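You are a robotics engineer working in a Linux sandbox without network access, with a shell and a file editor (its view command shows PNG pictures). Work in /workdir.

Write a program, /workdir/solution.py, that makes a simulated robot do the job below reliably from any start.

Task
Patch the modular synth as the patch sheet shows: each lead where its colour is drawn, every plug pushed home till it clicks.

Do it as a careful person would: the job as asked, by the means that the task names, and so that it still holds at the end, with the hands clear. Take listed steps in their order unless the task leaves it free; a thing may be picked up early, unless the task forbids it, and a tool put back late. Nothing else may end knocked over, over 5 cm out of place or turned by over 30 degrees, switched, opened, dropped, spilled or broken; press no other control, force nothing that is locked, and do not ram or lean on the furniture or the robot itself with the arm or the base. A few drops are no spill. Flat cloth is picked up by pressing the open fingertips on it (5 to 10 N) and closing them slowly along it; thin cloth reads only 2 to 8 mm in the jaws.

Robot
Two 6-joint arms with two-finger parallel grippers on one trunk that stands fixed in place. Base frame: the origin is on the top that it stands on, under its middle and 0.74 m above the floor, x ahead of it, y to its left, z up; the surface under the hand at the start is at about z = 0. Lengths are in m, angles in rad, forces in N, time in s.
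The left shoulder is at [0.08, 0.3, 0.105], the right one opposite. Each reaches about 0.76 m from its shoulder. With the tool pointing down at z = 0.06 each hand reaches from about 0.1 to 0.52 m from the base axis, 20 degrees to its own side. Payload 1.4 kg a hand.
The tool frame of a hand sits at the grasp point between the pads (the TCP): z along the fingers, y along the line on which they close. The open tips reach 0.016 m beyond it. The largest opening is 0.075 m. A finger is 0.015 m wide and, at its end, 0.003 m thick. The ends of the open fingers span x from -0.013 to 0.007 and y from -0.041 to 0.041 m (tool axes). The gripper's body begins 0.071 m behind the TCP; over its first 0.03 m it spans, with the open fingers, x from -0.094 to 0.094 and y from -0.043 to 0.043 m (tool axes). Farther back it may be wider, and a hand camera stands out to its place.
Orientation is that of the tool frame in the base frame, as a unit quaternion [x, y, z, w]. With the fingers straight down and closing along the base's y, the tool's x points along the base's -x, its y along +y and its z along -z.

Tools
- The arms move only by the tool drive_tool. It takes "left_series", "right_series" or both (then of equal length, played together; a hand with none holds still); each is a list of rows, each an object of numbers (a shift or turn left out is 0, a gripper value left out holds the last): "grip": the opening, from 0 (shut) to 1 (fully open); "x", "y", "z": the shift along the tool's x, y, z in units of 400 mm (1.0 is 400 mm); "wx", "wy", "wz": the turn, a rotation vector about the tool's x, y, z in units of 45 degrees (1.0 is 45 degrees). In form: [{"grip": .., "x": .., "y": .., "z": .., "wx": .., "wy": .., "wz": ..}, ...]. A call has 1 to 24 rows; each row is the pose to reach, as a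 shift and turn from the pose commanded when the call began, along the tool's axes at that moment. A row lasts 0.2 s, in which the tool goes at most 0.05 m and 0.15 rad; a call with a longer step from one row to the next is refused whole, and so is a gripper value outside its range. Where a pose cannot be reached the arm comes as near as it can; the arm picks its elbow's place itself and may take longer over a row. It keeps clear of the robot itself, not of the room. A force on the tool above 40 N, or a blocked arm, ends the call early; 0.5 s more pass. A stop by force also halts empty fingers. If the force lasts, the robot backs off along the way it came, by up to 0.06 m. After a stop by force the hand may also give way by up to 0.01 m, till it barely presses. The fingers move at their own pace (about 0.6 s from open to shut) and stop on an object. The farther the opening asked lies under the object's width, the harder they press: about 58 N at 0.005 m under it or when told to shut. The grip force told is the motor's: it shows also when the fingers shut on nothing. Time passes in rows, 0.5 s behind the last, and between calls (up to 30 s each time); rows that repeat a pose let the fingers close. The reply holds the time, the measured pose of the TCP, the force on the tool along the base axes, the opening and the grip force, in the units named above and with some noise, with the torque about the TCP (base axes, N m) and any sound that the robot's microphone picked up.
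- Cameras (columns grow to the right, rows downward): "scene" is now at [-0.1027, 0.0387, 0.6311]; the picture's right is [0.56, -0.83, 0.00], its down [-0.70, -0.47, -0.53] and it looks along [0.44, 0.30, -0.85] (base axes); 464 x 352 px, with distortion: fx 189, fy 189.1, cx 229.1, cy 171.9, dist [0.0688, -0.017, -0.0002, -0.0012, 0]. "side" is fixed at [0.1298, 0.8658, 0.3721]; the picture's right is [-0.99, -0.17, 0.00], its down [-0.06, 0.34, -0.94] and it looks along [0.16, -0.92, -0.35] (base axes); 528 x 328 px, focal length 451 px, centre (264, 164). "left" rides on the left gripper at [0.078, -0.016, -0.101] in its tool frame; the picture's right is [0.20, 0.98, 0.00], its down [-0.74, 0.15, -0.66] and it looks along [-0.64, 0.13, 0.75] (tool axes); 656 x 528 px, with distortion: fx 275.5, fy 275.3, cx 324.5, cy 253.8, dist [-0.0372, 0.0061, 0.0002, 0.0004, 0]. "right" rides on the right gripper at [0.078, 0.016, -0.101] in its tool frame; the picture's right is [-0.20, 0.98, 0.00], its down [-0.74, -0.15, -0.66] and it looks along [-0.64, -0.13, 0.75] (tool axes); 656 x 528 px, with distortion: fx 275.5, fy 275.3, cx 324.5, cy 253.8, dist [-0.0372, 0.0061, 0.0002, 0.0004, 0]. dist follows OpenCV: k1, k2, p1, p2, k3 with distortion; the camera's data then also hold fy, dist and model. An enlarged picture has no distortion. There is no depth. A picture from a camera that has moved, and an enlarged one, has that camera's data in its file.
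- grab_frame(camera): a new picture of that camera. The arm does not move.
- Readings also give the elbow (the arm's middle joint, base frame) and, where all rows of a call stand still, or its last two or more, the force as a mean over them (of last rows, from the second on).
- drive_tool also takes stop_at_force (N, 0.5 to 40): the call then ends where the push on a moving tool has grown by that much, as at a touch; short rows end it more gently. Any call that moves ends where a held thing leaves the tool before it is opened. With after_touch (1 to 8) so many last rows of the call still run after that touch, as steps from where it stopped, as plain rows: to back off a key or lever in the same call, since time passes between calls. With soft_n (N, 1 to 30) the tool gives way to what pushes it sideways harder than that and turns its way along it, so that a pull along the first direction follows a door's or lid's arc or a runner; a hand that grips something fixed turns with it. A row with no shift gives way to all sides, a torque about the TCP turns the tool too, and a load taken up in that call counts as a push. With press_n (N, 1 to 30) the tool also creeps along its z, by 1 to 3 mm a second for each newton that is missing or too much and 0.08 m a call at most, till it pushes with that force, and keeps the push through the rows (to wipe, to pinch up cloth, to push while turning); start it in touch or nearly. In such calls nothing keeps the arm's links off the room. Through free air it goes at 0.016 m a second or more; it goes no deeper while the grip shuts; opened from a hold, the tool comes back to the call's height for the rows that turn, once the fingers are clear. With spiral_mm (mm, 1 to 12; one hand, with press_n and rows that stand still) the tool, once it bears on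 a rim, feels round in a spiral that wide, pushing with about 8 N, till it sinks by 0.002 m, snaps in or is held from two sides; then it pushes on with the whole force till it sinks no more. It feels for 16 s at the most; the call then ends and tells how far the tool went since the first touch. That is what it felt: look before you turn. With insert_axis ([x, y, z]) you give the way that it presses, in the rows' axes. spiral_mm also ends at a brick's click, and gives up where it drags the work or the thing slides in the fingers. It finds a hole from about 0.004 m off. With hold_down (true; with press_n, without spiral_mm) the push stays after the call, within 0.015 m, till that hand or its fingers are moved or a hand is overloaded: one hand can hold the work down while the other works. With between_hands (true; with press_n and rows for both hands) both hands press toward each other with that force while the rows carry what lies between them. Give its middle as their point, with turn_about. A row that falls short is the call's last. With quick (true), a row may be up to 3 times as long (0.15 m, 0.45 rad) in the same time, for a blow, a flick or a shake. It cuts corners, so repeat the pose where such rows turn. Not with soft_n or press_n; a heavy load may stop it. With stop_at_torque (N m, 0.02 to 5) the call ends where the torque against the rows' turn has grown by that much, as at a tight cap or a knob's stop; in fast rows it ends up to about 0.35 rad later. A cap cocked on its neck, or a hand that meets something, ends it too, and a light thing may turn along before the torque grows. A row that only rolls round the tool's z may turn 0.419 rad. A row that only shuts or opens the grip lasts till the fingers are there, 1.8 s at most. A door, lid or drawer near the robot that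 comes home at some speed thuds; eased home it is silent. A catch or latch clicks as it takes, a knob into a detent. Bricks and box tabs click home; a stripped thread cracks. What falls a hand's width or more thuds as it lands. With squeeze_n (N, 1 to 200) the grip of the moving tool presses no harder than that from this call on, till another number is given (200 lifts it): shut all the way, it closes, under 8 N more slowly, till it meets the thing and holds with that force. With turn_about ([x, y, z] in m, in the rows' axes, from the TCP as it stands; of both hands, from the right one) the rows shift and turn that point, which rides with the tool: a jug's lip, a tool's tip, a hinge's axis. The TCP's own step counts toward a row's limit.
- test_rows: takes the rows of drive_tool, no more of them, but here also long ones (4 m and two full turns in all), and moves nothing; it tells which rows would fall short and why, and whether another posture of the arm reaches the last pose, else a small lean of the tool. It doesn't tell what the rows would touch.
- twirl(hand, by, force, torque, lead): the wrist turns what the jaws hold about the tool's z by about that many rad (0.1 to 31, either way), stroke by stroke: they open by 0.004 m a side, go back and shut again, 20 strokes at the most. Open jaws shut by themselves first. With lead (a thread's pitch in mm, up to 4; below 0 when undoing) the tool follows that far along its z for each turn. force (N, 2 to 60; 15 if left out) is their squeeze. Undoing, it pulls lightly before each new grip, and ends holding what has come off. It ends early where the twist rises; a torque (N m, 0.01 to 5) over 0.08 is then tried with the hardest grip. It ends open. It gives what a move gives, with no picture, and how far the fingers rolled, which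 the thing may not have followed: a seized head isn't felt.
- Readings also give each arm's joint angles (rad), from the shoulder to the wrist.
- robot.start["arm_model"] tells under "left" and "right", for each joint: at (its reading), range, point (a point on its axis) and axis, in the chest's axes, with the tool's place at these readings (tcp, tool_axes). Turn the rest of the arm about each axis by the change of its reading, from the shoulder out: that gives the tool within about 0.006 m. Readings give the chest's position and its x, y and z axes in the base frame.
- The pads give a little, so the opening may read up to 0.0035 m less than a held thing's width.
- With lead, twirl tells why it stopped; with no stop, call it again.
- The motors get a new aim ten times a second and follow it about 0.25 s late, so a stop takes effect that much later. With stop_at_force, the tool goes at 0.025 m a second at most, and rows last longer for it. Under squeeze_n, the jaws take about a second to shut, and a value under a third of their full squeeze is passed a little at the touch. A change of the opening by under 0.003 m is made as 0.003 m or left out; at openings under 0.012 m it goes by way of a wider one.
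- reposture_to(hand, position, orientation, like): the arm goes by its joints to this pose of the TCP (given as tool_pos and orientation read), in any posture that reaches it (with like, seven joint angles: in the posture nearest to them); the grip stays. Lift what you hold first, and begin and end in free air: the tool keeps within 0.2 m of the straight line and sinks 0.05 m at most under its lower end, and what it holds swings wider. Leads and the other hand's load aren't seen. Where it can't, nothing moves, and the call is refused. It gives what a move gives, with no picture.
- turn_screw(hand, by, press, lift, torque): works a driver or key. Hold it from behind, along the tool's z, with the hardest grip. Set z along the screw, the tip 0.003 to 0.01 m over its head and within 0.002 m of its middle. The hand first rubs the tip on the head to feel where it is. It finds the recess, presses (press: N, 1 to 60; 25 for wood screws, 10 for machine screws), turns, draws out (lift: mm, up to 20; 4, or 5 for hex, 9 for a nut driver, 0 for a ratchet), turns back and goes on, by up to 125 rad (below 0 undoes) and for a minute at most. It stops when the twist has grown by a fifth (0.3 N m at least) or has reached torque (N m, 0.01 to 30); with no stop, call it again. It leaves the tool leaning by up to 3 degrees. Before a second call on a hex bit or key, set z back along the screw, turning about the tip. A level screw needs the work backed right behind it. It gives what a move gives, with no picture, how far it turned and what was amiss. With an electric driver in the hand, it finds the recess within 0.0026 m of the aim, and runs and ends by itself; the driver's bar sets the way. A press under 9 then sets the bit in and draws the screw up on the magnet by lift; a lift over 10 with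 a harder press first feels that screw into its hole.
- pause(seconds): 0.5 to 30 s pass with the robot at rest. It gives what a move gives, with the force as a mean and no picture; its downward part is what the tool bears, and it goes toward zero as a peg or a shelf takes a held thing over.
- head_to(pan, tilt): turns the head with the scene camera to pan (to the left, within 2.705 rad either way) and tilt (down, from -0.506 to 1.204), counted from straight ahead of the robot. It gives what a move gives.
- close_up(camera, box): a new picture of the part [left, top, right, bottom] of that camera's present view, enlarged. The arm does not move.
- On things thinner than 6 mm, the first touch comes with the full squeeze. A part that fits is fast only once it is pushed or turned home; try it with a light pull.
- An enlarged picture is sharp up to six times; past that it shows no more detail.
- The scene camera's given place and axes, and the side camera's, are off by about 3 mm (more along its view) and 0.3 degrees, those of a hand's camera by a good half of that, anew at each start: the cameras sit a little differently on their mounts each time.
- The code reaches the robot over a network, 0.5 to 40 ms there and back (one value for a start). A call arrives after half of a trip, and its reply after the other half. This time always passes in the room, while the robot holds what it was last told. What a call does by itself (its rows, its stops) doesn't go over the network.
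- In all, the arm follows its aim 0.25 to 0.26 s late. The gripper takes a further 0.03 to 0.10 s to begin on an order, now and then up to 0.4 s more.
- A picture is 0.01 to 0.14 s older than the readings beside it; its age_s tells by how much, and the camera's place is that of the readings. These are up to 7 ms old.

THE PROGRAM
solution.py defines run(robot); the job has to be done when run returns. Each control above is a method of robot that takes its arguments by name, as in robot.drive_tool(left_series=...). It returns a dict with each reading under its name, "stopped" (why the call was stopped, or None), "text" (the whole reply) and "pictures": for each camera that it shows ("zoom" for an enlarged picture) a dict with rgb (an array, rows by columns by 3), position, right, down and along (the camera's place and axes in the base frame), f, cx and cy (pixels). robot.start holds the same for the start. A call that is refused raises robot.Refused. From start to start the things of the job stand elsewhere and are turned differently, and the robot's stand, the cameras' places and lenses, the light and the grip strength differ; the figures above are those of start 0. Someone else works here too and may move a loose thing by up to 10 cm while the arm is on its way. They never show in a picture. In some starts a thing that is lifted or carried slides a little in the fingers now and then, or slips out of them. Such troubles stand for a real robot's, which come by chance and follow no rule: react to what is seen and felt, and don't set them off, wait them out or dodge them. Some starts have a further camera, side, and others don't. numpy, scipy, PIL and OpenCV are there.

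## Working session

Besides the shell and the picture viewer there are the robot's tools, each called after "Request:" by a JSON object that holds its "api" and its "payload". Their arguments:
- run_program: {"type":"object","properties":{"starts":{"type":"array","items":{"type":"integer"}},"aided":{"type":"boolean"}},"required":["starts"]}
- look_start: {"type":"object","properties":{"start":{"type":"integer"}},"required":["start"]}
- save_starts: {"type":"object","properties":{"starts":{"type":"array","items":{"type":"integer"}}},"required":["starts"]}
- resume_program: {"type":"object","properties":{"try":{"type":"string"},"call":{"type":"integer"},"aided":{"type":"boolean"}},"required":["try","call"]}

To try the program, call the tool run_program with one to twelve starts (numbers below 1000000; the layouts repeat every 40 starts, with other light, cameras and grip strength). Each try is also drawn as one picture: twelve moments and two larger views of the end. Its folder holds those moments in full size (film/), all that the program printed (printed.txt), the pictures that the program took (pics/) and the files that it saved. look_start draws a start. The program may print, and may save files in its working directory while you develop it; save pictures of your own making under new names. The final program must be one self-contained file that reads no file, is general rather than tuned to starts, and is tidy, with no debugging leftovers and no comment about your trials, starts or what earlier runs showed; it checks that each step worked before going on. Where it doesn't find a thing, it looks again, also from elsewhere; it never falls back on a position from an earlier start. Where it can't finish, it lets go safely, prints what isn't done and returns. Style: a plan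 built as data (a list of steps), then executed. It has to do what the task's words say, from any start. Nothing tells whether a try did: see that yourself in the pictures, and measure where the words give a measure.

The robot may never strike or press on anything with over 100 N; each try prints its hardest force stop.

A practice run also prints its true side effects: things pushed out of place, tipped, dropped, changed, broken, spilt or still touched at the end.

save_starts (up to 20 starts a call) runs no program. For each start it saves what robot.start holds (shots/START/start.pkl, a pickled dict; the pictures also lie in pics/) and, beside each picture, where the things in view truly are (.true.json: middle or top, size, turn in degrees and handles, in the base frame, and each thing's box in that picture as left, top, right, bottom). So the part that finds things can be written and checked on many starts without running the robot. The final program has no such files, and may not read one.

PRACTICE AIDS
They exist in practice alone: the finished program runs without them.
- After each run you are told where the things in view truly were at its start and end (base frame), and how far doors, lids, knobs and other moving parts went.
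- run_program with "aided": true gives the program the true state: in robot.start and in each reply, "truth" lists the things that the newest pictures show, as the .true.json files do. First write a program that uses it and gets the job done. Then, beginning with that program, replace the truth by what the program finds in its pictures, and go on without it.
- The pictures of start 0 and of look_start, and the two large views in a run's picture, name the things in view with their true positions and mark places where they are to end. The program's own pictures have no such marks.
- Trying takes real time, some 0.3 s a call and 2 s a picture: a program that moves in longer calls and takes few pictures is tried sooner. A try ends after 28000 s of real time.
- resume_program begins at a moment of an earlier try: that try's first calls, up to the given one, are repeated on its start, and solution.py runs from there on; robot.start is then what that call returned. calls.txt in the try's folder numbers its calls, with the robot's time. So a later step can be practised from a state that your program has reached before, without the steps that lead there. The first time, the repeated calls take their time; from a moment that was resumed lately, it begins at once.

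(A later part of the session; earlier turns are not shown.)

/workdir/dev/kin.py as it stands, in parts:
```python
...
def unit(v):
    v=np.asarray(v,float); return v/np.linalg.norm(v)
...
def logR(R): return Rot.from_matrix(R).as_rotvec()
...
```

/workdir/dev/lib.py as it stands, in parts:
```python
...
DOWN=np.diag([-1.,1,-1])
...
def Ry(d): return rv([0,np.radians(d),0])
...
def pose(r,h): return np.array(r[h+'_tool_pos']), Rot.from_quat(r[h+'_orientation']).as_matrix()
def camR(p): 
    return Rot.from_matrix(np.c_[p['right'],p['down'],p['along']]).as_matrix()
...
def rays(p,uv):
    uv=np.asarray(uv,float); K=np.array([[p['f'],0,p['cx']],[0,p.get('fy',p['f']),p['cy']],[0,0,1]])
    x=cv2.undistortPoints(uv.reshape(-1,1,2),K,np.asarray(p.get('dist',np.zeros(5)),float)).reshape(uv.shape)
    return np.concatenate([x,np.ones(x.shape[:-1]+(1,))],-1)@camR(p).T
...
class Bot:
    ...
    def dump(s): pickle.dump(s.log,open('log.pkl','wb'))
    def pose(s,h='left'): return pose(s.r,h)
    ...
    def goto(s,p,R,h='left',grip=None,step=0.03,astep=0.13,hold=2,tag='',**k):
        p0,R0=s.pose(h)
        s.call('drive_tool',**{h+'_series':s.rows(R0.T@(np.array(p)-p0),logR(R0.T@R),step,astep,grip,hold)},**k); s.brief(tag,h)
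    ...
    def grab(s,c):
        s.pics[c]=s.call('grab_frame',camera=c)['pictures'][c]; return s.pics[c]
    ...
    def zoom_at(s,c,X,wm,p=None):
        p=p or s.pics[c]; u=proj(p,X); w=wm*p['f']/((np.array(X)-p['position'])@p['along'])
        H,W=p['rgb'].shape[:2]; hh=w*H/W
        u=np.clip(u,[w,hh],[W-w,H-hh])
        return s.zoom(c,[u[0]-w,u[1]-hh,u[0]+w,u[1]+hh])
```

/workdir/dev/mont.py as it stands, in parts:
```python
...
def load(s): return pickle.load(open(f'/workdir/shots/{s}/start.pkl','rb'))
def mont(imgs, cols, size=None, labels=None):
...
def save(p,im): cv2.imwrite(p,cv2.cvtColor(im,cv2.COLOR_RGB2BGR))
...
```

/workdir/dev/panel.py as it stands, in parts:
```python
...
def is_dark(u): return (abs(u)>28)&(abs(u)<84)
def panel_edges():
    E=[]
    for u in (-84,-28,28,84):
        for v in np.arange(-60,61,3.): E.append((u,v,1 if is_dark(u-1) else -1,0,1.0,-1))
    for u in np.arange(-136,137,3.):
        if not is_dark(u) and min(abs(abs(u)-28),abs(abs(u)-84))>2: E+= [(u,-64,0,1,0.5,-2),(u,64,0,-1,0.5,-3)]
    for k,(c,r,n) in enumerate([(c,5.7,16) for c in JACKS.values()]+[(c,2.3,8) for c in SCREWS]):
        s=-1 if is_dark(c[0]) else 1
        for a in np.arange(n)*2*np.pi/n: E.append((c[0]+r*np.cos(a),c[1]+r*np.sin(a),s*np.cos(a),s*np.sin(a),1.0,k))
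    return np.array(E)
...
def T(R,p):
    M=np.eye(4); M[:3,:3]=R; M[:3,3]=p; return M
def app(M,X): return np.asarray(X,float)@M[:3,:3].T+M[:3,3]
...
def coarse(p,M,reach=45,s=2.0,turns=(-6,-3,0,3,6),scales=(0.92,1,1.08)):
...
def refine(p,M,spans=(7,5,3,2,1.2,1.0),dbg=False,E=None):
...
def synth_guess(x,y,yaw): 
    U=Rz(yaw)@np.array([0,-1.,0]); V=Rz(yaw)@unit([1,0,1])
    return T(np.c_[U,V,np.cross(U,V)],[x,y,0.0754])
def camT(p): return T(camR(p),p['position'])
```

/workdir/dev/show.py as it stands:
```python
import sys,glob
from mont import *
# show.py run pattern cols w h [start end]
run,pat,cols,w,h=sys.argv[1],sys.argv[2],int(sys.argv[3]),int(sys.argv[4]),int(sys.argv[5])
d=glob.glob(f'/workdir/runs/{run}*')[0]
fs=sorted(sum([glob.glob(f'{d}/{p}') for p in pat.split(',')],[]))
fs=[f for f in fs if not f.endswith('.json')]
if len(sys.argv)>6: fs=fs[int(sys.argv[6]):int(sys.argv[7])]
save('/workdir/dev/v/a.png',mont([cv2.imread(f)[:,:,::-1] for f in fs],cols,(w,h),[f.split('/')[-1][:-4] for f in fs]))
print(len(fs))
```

View /workdir/dev/v/a.png

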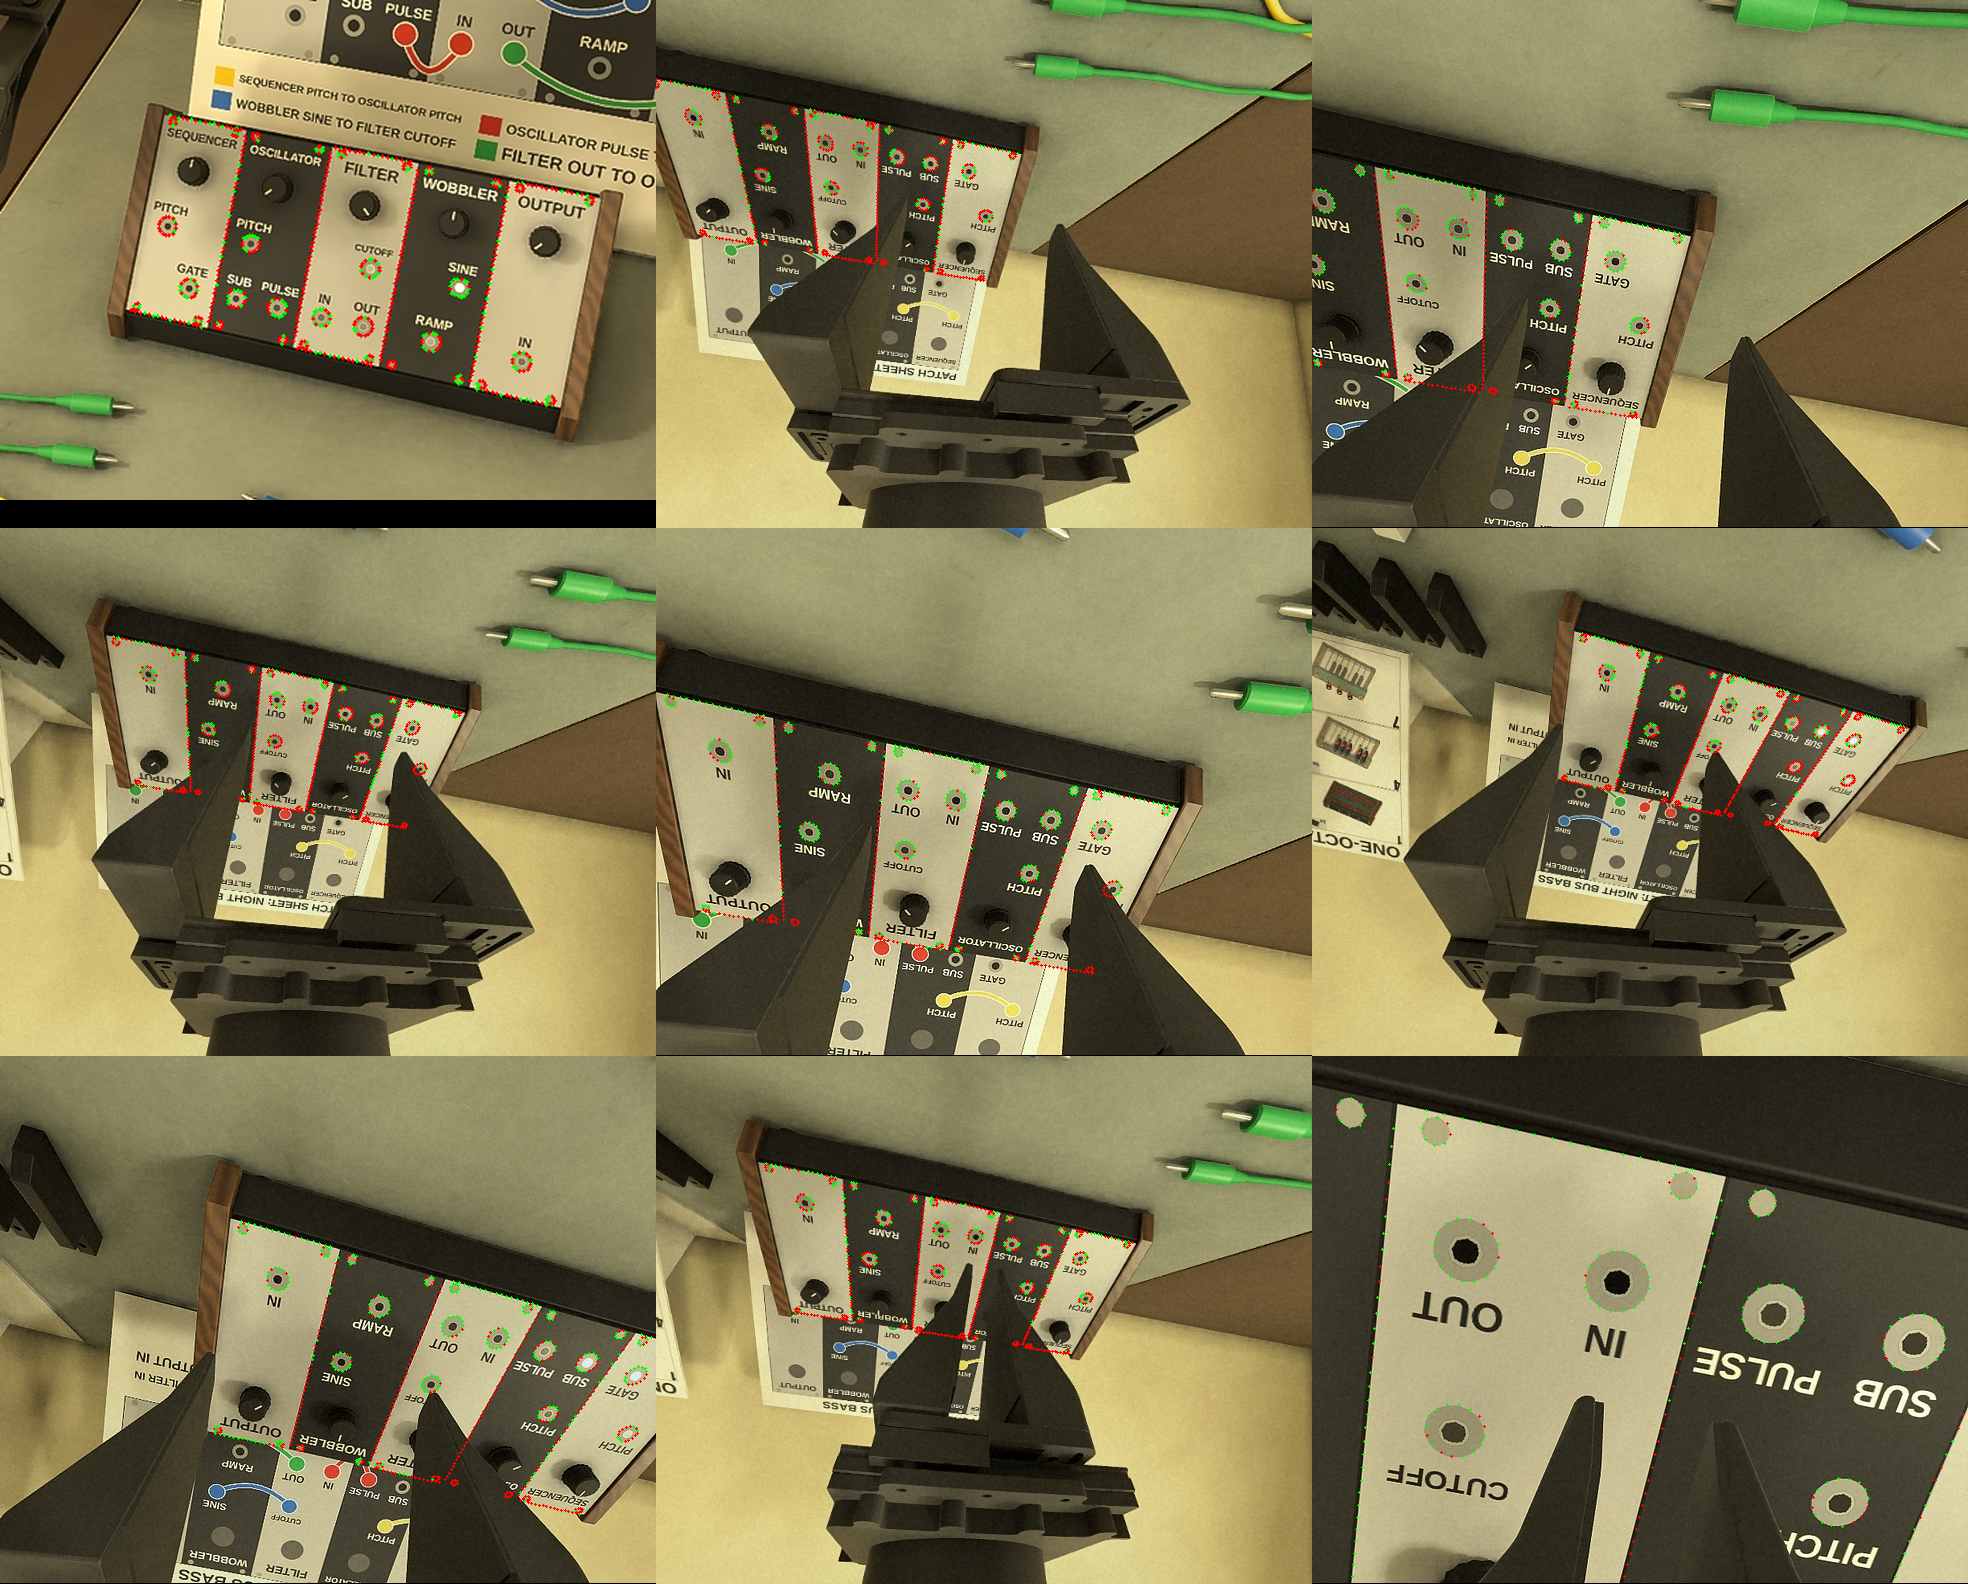

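```bash
cd /workdir/dev; python3 - <<'EOF'
import re
s=open('panel.py').read()
s=s.replace("E.append((u,v,1 if is_dark(u-1) else -1,0,1.0,-1))","s=1 if is_dark(u-1) else -1; E.append((u+0.4*s,v,s,0,1.0,-1))")
open('panel.py','w').write(s)
EOF
cat > c3.py <<'EOF'
from panel import *; from pics import *
M0=synth_guess(0.431,0.143,0.9)
L=log(5); M=None; prev=None
for i,(name,k,r) in enumerate(L):
    if name=='drive_tool': last=r
    if name=='grab_frame' and i>14:
        p=r['pictures']['left']
        if M is None: M,sc=coarse(p,M0)
        M,good=refine(p,M)
        pp,R=pose(last,'left')
        tcp=camT(p)[:3,:3]@np.array([0,0,0.127])+p['position']
        true=app(np.linalg.inv(M),tcp)*1000; read=app(np.linalg.inv(M0),tcp)*1000
        print(i,good.sum(),read.round(2),true.round(2),(true-read).round(2),np.degrees(logR(M0[:3,:3].T@M[:3,:3])).round(2))
p=pic(5,'014'); r=L[10][2]; pp,R=pose(r,'left')
print(R.T@(p['position']-pp), R.T@camR(p))
for uv in ([272,340],[282,342],[291,347],[404,367],[418,365]):
    d=R.T@rays(p,np.array(uv,float)); c=R.T@(p['position']-pp)
    print(uv,[ (c+d*t).round(4) for t in (0.128,0.134,0.14)])
EOF
python3 c3.py
cd /workdir; cat > solution.py <<'EOF'
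import sys; sys.path.insert(0,'/workdir/dev')
from lib import *
def gr(p,th):
    p=unit([p[0],p[1],0]); th=np.radians(th); ez=np.array([0,0,1.])
    z=p*np.sin(th)-ez*np.cos(th); x=-(p*np.cos(th)+ez*np.sin(th))
    return np.c_[x,np.cross(z,x),z]
def run(robot):
    b=Bot(robot)
    b.goto([0.34,0.29,0.15],DOWN)
    C=np.array([0.325,0.279,0.006]); p=[0.17,-0.98]
    R=Ry(20)@DOWN
    b.goto([0.30,0.29,0.06],R,grip=0.04)
    b.grab('left'); b.zoom_at('left',[0.31,0.279,0.006],0.05)
    b.goto(C+[0,0,0.08],gr(p,0))
    for h,th in ((0.04,0),(0.045,35),(0.025,35)):
        b.goto(C+[0,0,h],gr(p,th),grip=0.035); b.goto(C+[0,0,h],gr(p,th))
        b.grab('left'); b.zoom_at('left',C,0.045)
    b.grab('side'); b.zoom_at('side',C+[0,0.04,0.04],0.12)
    b.grab('scene'); b.zoom_at('scene',C+[0,0.03,0.04],0.15)
    b.dump()
EOF
```

```text
15 283 [-19.36 -39.3   55.55] [-16.21 -36.39  60.62] [3.15 2.91 5.07] [-1.48  1.28 -1.85]
17 278 [-19.57 -40.24  54.45] [-16.37 -37.48  59.68] [3.2  2.75 5.23] [-1.52  1.32 -1.83]
19 286 [-19.8  -40.46  54.36] [-16.49 -37.54  59.57] [3.3  2.92 5.21] [-1.48  1.3  -1.82]
21 279 [-20.61 -40.5   54.05] [-17.43 -37.46  59.22] [3.19 3.04 5.17] [-1.51  1.31 -1.79]
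23 274 [-20.72 -40.68  53.88] [-17.58 -37.71  59.15] [3.14 2.97 5.27] [-1.56  1.32 -1.79]
25 264 [-20.74 -40.65  53.77] [-17.55 -37.63  59.06] [3.19 3.02 5.29] [-1.51  1.29 -1.8 ]
27 283 [-20.75 -40.73  53.83] [-17.64 -37.77  58.97] [3.11 2.96 5.14] [-1.54  1.3  -1.8 ]
29 273 [-20.63 -40.89  53.81] [-17.68 -37.84  58.92] [2.95 3.06 5.11] [-1.52  1.29 -1.81]
31 278 [-19.94 -41.77  53.37] [-17.68 -38.42  58.38] [2.26 3.35 5.01] [-1.5   1.17 -1.92]
33 258 [-19.48 -41.97  53.44] [-17.69 -38.49  58.37] [1.78 3.49 4.93] [-1.47  1.14 -1.97]
35 281 [-19.48 -41.99  53.43] [-17.68 -38.56  58.3 ] [1.8  3.43 4.87] [-1.51  1.14 -1.97]
37 283 [-19.47 -42.07  53.49] [-17.66 -38.63  58.28] [1.81 3.44 4.79] [-1.51  1.14 -1.97]
39 265 [-19.91 -42.02  53.27] [-17.69 -38.67  58.24] [2.22 3.35 4.97] [-1.51  1.2  -1.91]
41 277 [-20.2  -41.97  53.2 ] [-17.64 -38.74  58.25] [2.56 3.23 5.05] [-1.49  1.19 -1.9 ]
43 277 [-20.07 -41.98  53.19] [-17.63 -38.72  58.2 ] [2.44 3.26 5.02] [-1.47  1.18 -1.91]
45 282 [-20.54 -41.8   52.97] [-17.62 -38.73  58.17] [2.92 3.07 5.2 ] [-1.48  1.23 -1.85]
47 282 [-20.59 -42.27  52.6 ] [-17.67 -39.43  57.5 ] [2.92 2.84 4.9 ] [-1.48  1.28 -1.81]
49 263 [-20.71 -42.19  52.54] [-17.66 -39.4   57.44] [3.04 2.79 4.91] [-1.52  1.29 -1.81]
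51 287 [-20.72 -42.26  52.47] [-17.66 -39.38  57.46] [3.06 2.89 4.99] [-1.5   1.28 -1.8 ]
53 286 [-20.31 -42.31  52.54] [-17.67 -39.4   57.4 ] [2.64 2.92 4.86] [-1.52  1.25 -1.84]
55 266 [-20.42 -42.32  52.54] [-17.68 -39.41  57.39] [2.75 2.91 4.85] [-1.51  1.25 -1.83]
57 284 [-20.14 -42.59  52.52] [-17.69 -39.44  57.38] [2.45 3.15 4.86] [-1.44  1.17 -1.89]
59 287 [-20.11 -42.75  52.51] [-17.7  -39.56  57.35] [2.41 3.18 4.84] [-1.46  1.16 -1.89]
61 271 [-19.8  -42.97  52.55] [-17.74 -39.67  57.33] [2.06 3.3  4.77] [-1.45  1.14 -1.93]
63 277 [-20.11 -42.86  52.4 ] [-17.75 -39.75  57.27] [2.36 3.11 4.87] [-1.46  1.17 -1.89]
65 275 [-20.1  -42.95  52.32] [-17.73 -39.82  57.2 ] [2.37 3.13 4.88] [-1.5   1.16 -1.9 ]
67 276 [-20.48 -42.78  52.08] [-17.67 -39.7   57.16] [2.81 3.09 5.08] [-1.47  1.23 -1.84]
69 267 [-20.48 -42.79  52.07] [-17.67 -39.81  57.12] [2.81 2.98 5.05] [-1.51  1.23 -1.84]
71 286 [-19.99 -42.96  51.05] [-17.13 -39.92  55.81] [2.86 3.04 4.76] [-1.52  1.24 -1.86]
73 277 [-20.25 -42.97  50.91] [-17.17 -39.97  55.75] [3.08 3.   4.84] [-1.53  1.29 -1.84]
75 286 [-19.94 -43.11  51.04] [-17.17 -39.98  55.73] [2.78 3.13 4.69] [-1.51  1.24 -1.87]
77 265 [-19.5  -42.87  50.97] [-17.17 -39.99  55.71] [2.32 2.89 4.73] [-1.47  1.19 -1.91]
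79 260 [-19.46 -42.94  51.04] [-17.18 -40.05  55.69] [2.29 2.89 4.65] [-1.48  1.18 -1.91]
81 275 [-19.44 -43.02  51.1 ] [-17.2  -40.07  55.71] [2.24 2.95 4.61] [-1.44  1.17 -1.92]
83 275 [-19.1  -43.14  51.24] [-17.15 -40.13  55.69] [1.95 3.01 4.45] [-1.47  1.1  -1.97]
85 280 [-19.24 -43.23  51.16] [-17.15 -40.17  55.69] [2.08 3.06 4.53] [-1.48  1.13 -1.95]
87 266 [-19.26 -43.17  51.09] [-17.16 -40.2   55.67] [2.1  2.97 4.58] [-1.45  1.15 -1.95]
[ 0.0793 -0.0157 -0.1013] [[ 0.2033 -0.7374 -0.6442]
 [ 0.9791  0.1539  0.1328]
 [ 0.0012 -0.6577  0.7533]]
[272, 340] [array([ 0.0118, -0.0077,  0.0094]), array([ 0.0086, -0.0073,  0.0146]), array([ 0.0054, -0.0069,  0.0198])]
[282, 342] [array([ 0.0118, -0.0066,  0.0093]), array([ 0.0087, -0.0062,  0.0145]), array([ 0.0055, -0.0058,  0.0196])]
[291, 347] [array([ 0.0116, -0.0056,  0.0089]), array([ 0.0084, -0.0051,  0.0141]), array([ 0.0053, -0.0046,  0.0193])]
[404, 367] [array([0.0125, 0.0066, 0.0075]), array([0.0094, 0.0077, 0.0126]), array([0.0062, 0.0087, 0.0177])]
[418, 365] [array([0.013 , 0.0081, 0.0077]), array([0.0099, 0.0092, 0.0128]), array([0.0067, 0.0103, 0.0179])]
```

Request:
{"api": "run_program", "payload": {"starts": [0]}}

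```text
start 0: the program ran to its end; ended at 14 s after 21 calls; force stops 0; side effects: none; picture: runs/006_start0/film.png
truly, at the start (base frame, m): yellow synth lead middle [0.24, 0.356, 0.004]; yellow patch plug middle [0.201, 0.257, 0.006], turned -11.0 degrees; yellow patch plug middle [0.237, 0.252, 0.006], turned -9.0 degrees; red synth lead middle [0.263, -0.039, 0.009]; red patch plug middle [0.219, 0.056, 0.006], turned -7.0 degrees; red patch plug middle [0.256, 0.067, 0.006], turned -173.0 degrees; blue synth lead middle [0.252, 0.047, 0.003]; blue patch plug middle [0.249, 0.153, 0.006], turned 6.0 degrees; blue patch plug middle [0.287, 0.147, 0.006], turned 69.0 degrees; green synth lead middle [0.288, 0.379, 0.003]; green patch plug middle [0.287, 0.274, 0.006], turned -172.0 degrees; green patch plug middle [0.325, 0.279, 0.006], turned 15.0 degrees; sequencer knob middle [0.446, 0.255, 0.103], turned to 141.3 degrees (shut 0.0, open 270.0); oscillator knob middle [0.448, 0.199, 0.103], turned to 0.0 degrees (shut 0.0, open 270.0); black piano key middle [0.448, -0.27, 0.014], turned -89.0 degrees; black piano key middle [0.443, -0.229, 0.014], turned -90.0 degrees
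truly, at the end (base frame, m): yellow synth lead middle [0.24, 0.356, 0.004]; yellow patch plug middle [0.201, 0.257, 0.006], turned -11.0 degrees; yellow patch plug middle [0.237, 0.252, 0.006], turned -9.0 degrees; red synth lead middle [0.263, -0.039, 0.009]; red patch plug middle [0.219, 0.056, 0.006], turned -7.0 degrees; red patch plug middle [0.256, 0.067, 0.006], turned -173.0 degrees; blue synth lead middle [0.252, 0.047, 0.003]; blue patch plug middle [0.249, 0.153, 0.006], turned 6.0 degrees; blue patch plug middle [0.287, 0.147, 0.006], turned 69.0 degrees; green synth lead middle [0.288, 0.379, 0.003]; green patch plug middle [0.287, 0.274, 0.006], turned -172.0 degrees; green patch plug middle [0.325, 0.279, 0.006], turned 15.0 degrees; black piano key middle [0.448, -0.27, 0.014], turned -89.0 degrees; black piano key middle [0.443, -0.229, 0.014], turned -90.0 degrees; sequencer knob middle [0.446, 0.255, 0.103], turned to 141.3 degrees (shut 0.0, open 270.0); white piano key middle [0.309, -0.264, 0.008], turned -91.0 degrees
truly, parts that move: sequencer knob turns from 0 (shut) to 270 (open) degrees: 141.3 at the start, 141.3 to 141.3 on the way, 141.3 at the end; oscillator knob turns from 0 (shut) to 270 (open) degrees: 0 at the start, 0 to 0 on the way, 0 at the end
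1  t 1.6 [0.3493 0.2898 0.146 ] z [ 0.02  -0.014 -1.   ] F [2.1, 0.28, 1.12] w 0.075 0.0 q [0.024, 0.22, 0.0, 1.492, 1.408, 1.557, 0.024] 
2  t 3.3 [0.2889 0.291  0.0728] z [-0.358 -0.004 -0.934] F [-0.1, 0.54, 1.1] w 0.04 0.1 q [0.026, 0.363, 0.0, 1.731, 1.412, 1.559, 0.023] 
5  t 6.6 [0.3243 0.2837 0.077 ] z [-0.034  0.038 -0.999] F [2.35, -0.21, 0.96] w 0.04 0.0 q [0.232, 0.086, 0.0, 1.936, 1.161, 1.6, -1.145] 
6  t 7.9 [0.3244 0.2782 0.0473] z [ 0.003  0.    -1.   ] F [1.72, -0.24, 0.52] w 0.035 0.0 q [0.236, 0.077, 0.0, 2.059, 1.004, 1.571, -1.166] 
7  t 9.0 [0.3256 0.2781 0.0473] z [ 0.004 -0.001 -1.   ] F [2.01, -0.28, 0.29] w 0.035 0.0 q [0.236, 0.077, 0.0, 2.059, 1.0, 1.571, -1.169] 
10  t 10.9 [0.3303 0.2773 0.0516] z [ 0.117 -0.568 -0.815] F [1.57, 0.08, 0.24] w 0.035 0.0 q [-0.14, -0.01, 0.0, 2.154, 0.955, 0.955, -1.539] 
11  t 12.0 [0.3284 0.2779 0.0512] z [ 0.109 -0.569 -0.815] F [0.31, -0.47, 0.33] w 0.035 0.0 q [-0.145, -0.009, 0.0, 2.154, 0.963, 0.953, -1.543] 
14  t 13.2 [0.3167 0.277  0.035 ] z [ 0.075 -0.575 -0.815] F [0.21, -0.25, 1.31] w 0.035 0.1 q [-0.148, 0.01, 0.0, 2.204, 0.941, 0.953, -1.546] 
15  t 14.3 [0.3262 0.279  0.0314] z [ 0.103 -0.571 -0.814] F [0.02, -0.21, 1.21] w 0.035 0.0 q [-0.148, 0.023, 0.0, 2.206, 0.892, 0.953, -1.546]
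```

```bash
cd /workdir/dev; python3 show.py 006 'pics/*left*,pics/*zoom*' 3 656 528 2 20
```

```text
9
```

View /workdir/dev/v/a.png

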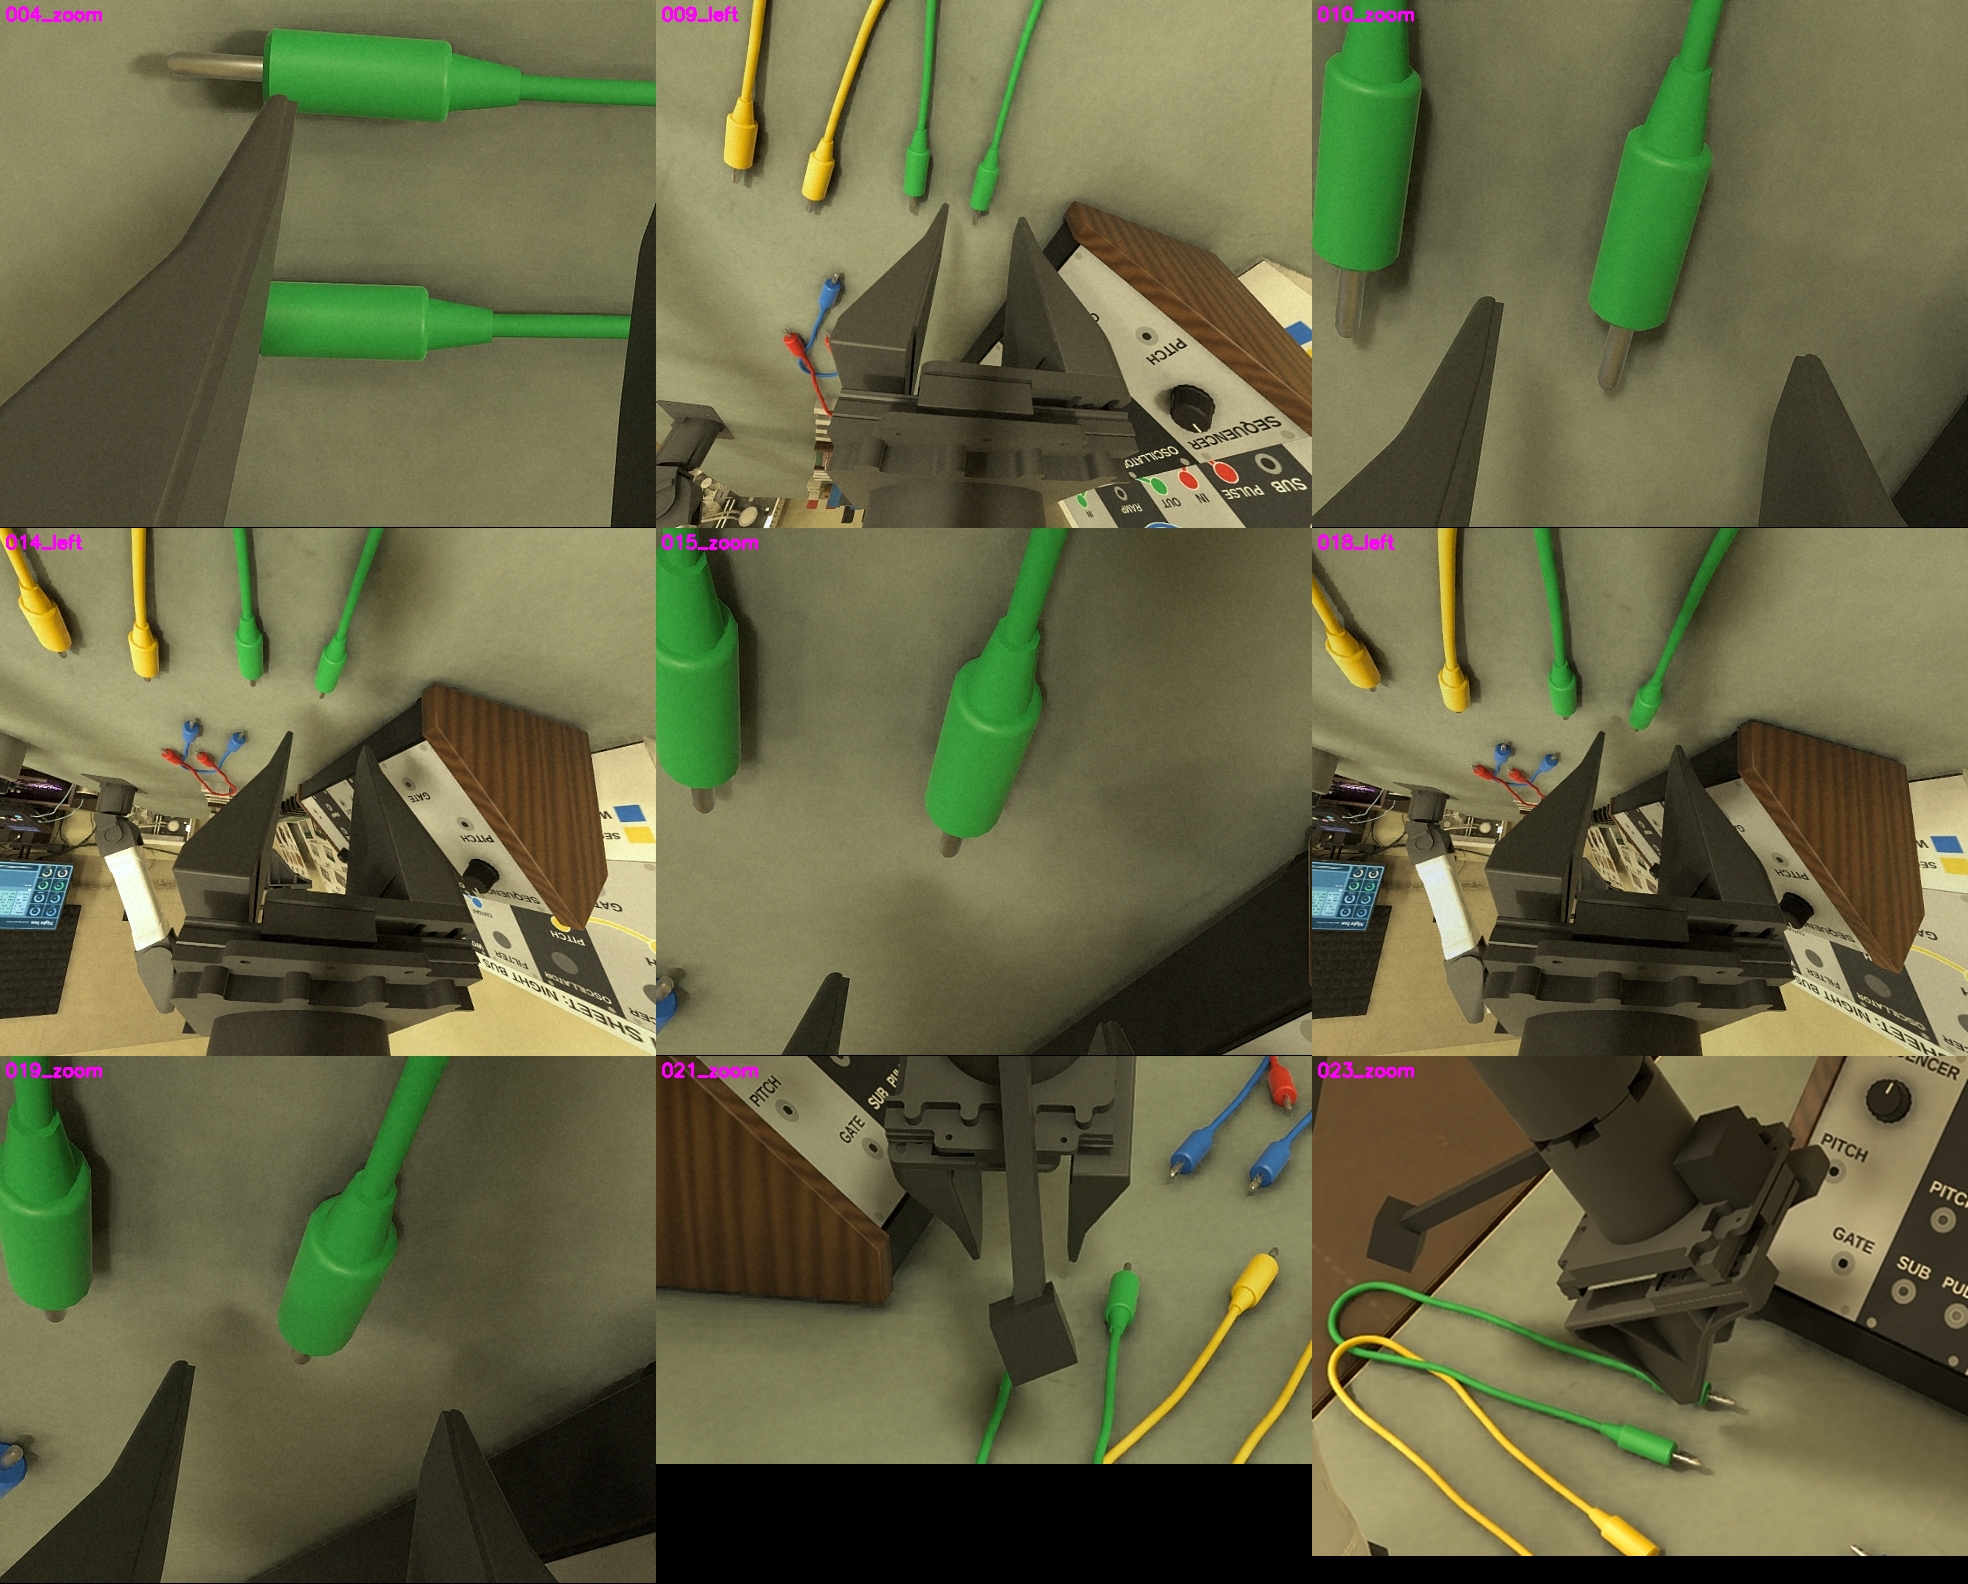

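```bash
cd /workdir/dev; cat > c4.py <<'EOF'
from lib import *; from mont import *
import json
for cam in ('scene','left','side'):
    S={}
    for s in range(40):
        p=load(s)['pictures'][cam]; im=p['rgb']; hsv=cv2.cvtColor(im,cv2.COLOR_RGB2HSV)
        T=json.load(open(f'/workdir/shots/{s}/pics/000_{cam}.true.json'))['things']
        for t in T:
            if 'plug' in t['name'] and 'box' in t:
                l,tp,r,b=t['box']; l=max(l-3,0);tp=max(tp-3,0)
                h=hsv[tp:b+3,l:r+3].reshape(-1,3).astype(float)
                if len(h)<20: continue
                ch=h[:,1]*h[:,2]/255
                c=t['name'].split()[0]; H={'red':0,'yellow':23,'green':62,'blue':105}[c]
                m=abs((h[:,0]-H+90)%180-90)<18
                if m.sum()<5: continue
                k=np.argsort(-h[:,1]*m)[:5 if cam=='scene' else 25]
                v=h[k]; v[:,0]=(v[:,0]+20)%180-20
                S.setdefault(c,[]).append(np.median(v,0))
                if c=='green': S.setdefault('table',[]).append(np.median(h[np.argsort(h[:,1])[:len(h)//3]],0))
    for c,v in S.items(): print(cam,c,len(v),np.percentile(v,[2,10,50,90,98],axis=0).T.round(0).tolist())
save('v/a.png',mont([load(s)['pictures']['left']['rgb'] for s in range(40)],8,(246,198),list(range(40))))
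EOF
python3 c4.py
```

```text
scene yellow 80 [[21.0, 21.0, 22.0, 24.0, 25.0], [143.0, 155.0, 172.0, 192.0, 205.0], [138.0, 155.0, 184.0, 215.0, 225.0]]
scene red 80 [[5.0, 5.0, 6.0, 6.0, 7.0], [184.0, 191.0, 198.0, 207.0, 215.0], [113.0, 127.0, 164.0, 184.0, 206.0]]
scene blue 80 [[104.0, 104.0, 105.0, 106.0, 107.0], [74.0, 79.0, 98.0, 121.0, 136.0], [88.0, 101.0, 127.0, 152.0, 169.0]]
scene green 80 [[47.0, 48.0, 51.0, 53.0, 56.0], [119.0, 125.0, 134.0, 146.0, 161.0], [96.0, 110.0, 140.0, 167.0, 179.0]]
scene table 80 [[23.0, 24.0, 26.0, 29.0, 31.0], [63.0, 65.0, 86.0, 92.0, 96.0], [102.0, 114.0, 136.0, 163.0, 173.0]]
left green 51 [[54.0, 54.0, 56.0, 58.0, 59.0], [159.0, 163.0, 169.0, 176.0, 183.0], [80.0, 94.0, 111.0, 158.0, 162.0]]
left table 51 [[21.0, 22.0, 24.0, 26.0, 29.0], [72.0, 74.0, 86.0, 94.0, 104.0], [96.0, 126.0, 152.0, 185.0, 225.0]]
left blue 20 [[96.0, 105.0, 105.0, 106.0, 107.0], [73.0, 128.0, 157.0, 165.0, 167.0], [81.0, 102.0, 130.0, 156.0, 169.0]]
left yellow 2 [[16.0, 16.0, 16.0, 16.0, 16.0], [255.0, 255.0, 255.0, 255.0, 255.0], [30.0, 30.0, 32.0, 33.0, 33.0]]
side yellow 80 [[20.0, 21.0, 22.0, 23.0, 24.0], [140.0, 158.0, 194.0, 238.0, 248.0], [125.0, 143.0, 194.0, 228.0, 247.0]]
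side red 80 [[4.0, 4.0, 5.0, 6.0, 6.0], [181.0, 199.0, 216.0, 229.0, 235.0], [99.0, 110.0, 146.0, 183.0, 211.0]]
side blue 80 [[105.0, 105.0, 106.0, 107.0, 109.0], [87.0, 97.0, 120.0, 145.0, 152.0], [76.0, 85.0, 114.0, 155.0, 165.0]]
side green 80 [[48.0, 49.0, 52.0, 59.0, 60.0], [123.0, 131.0, 154.0, 168.0, 202.0], [62.0, 97.0, 134.0, 169.0, 186.0]]
side table 80 [[20.0, 23.0, 25.0, 28.0, 30.0], [62.0, 74.0, 82.0, 94.0, 104.0], [112.0, 124.0, 140.0, 176.0, 188.0]]
```

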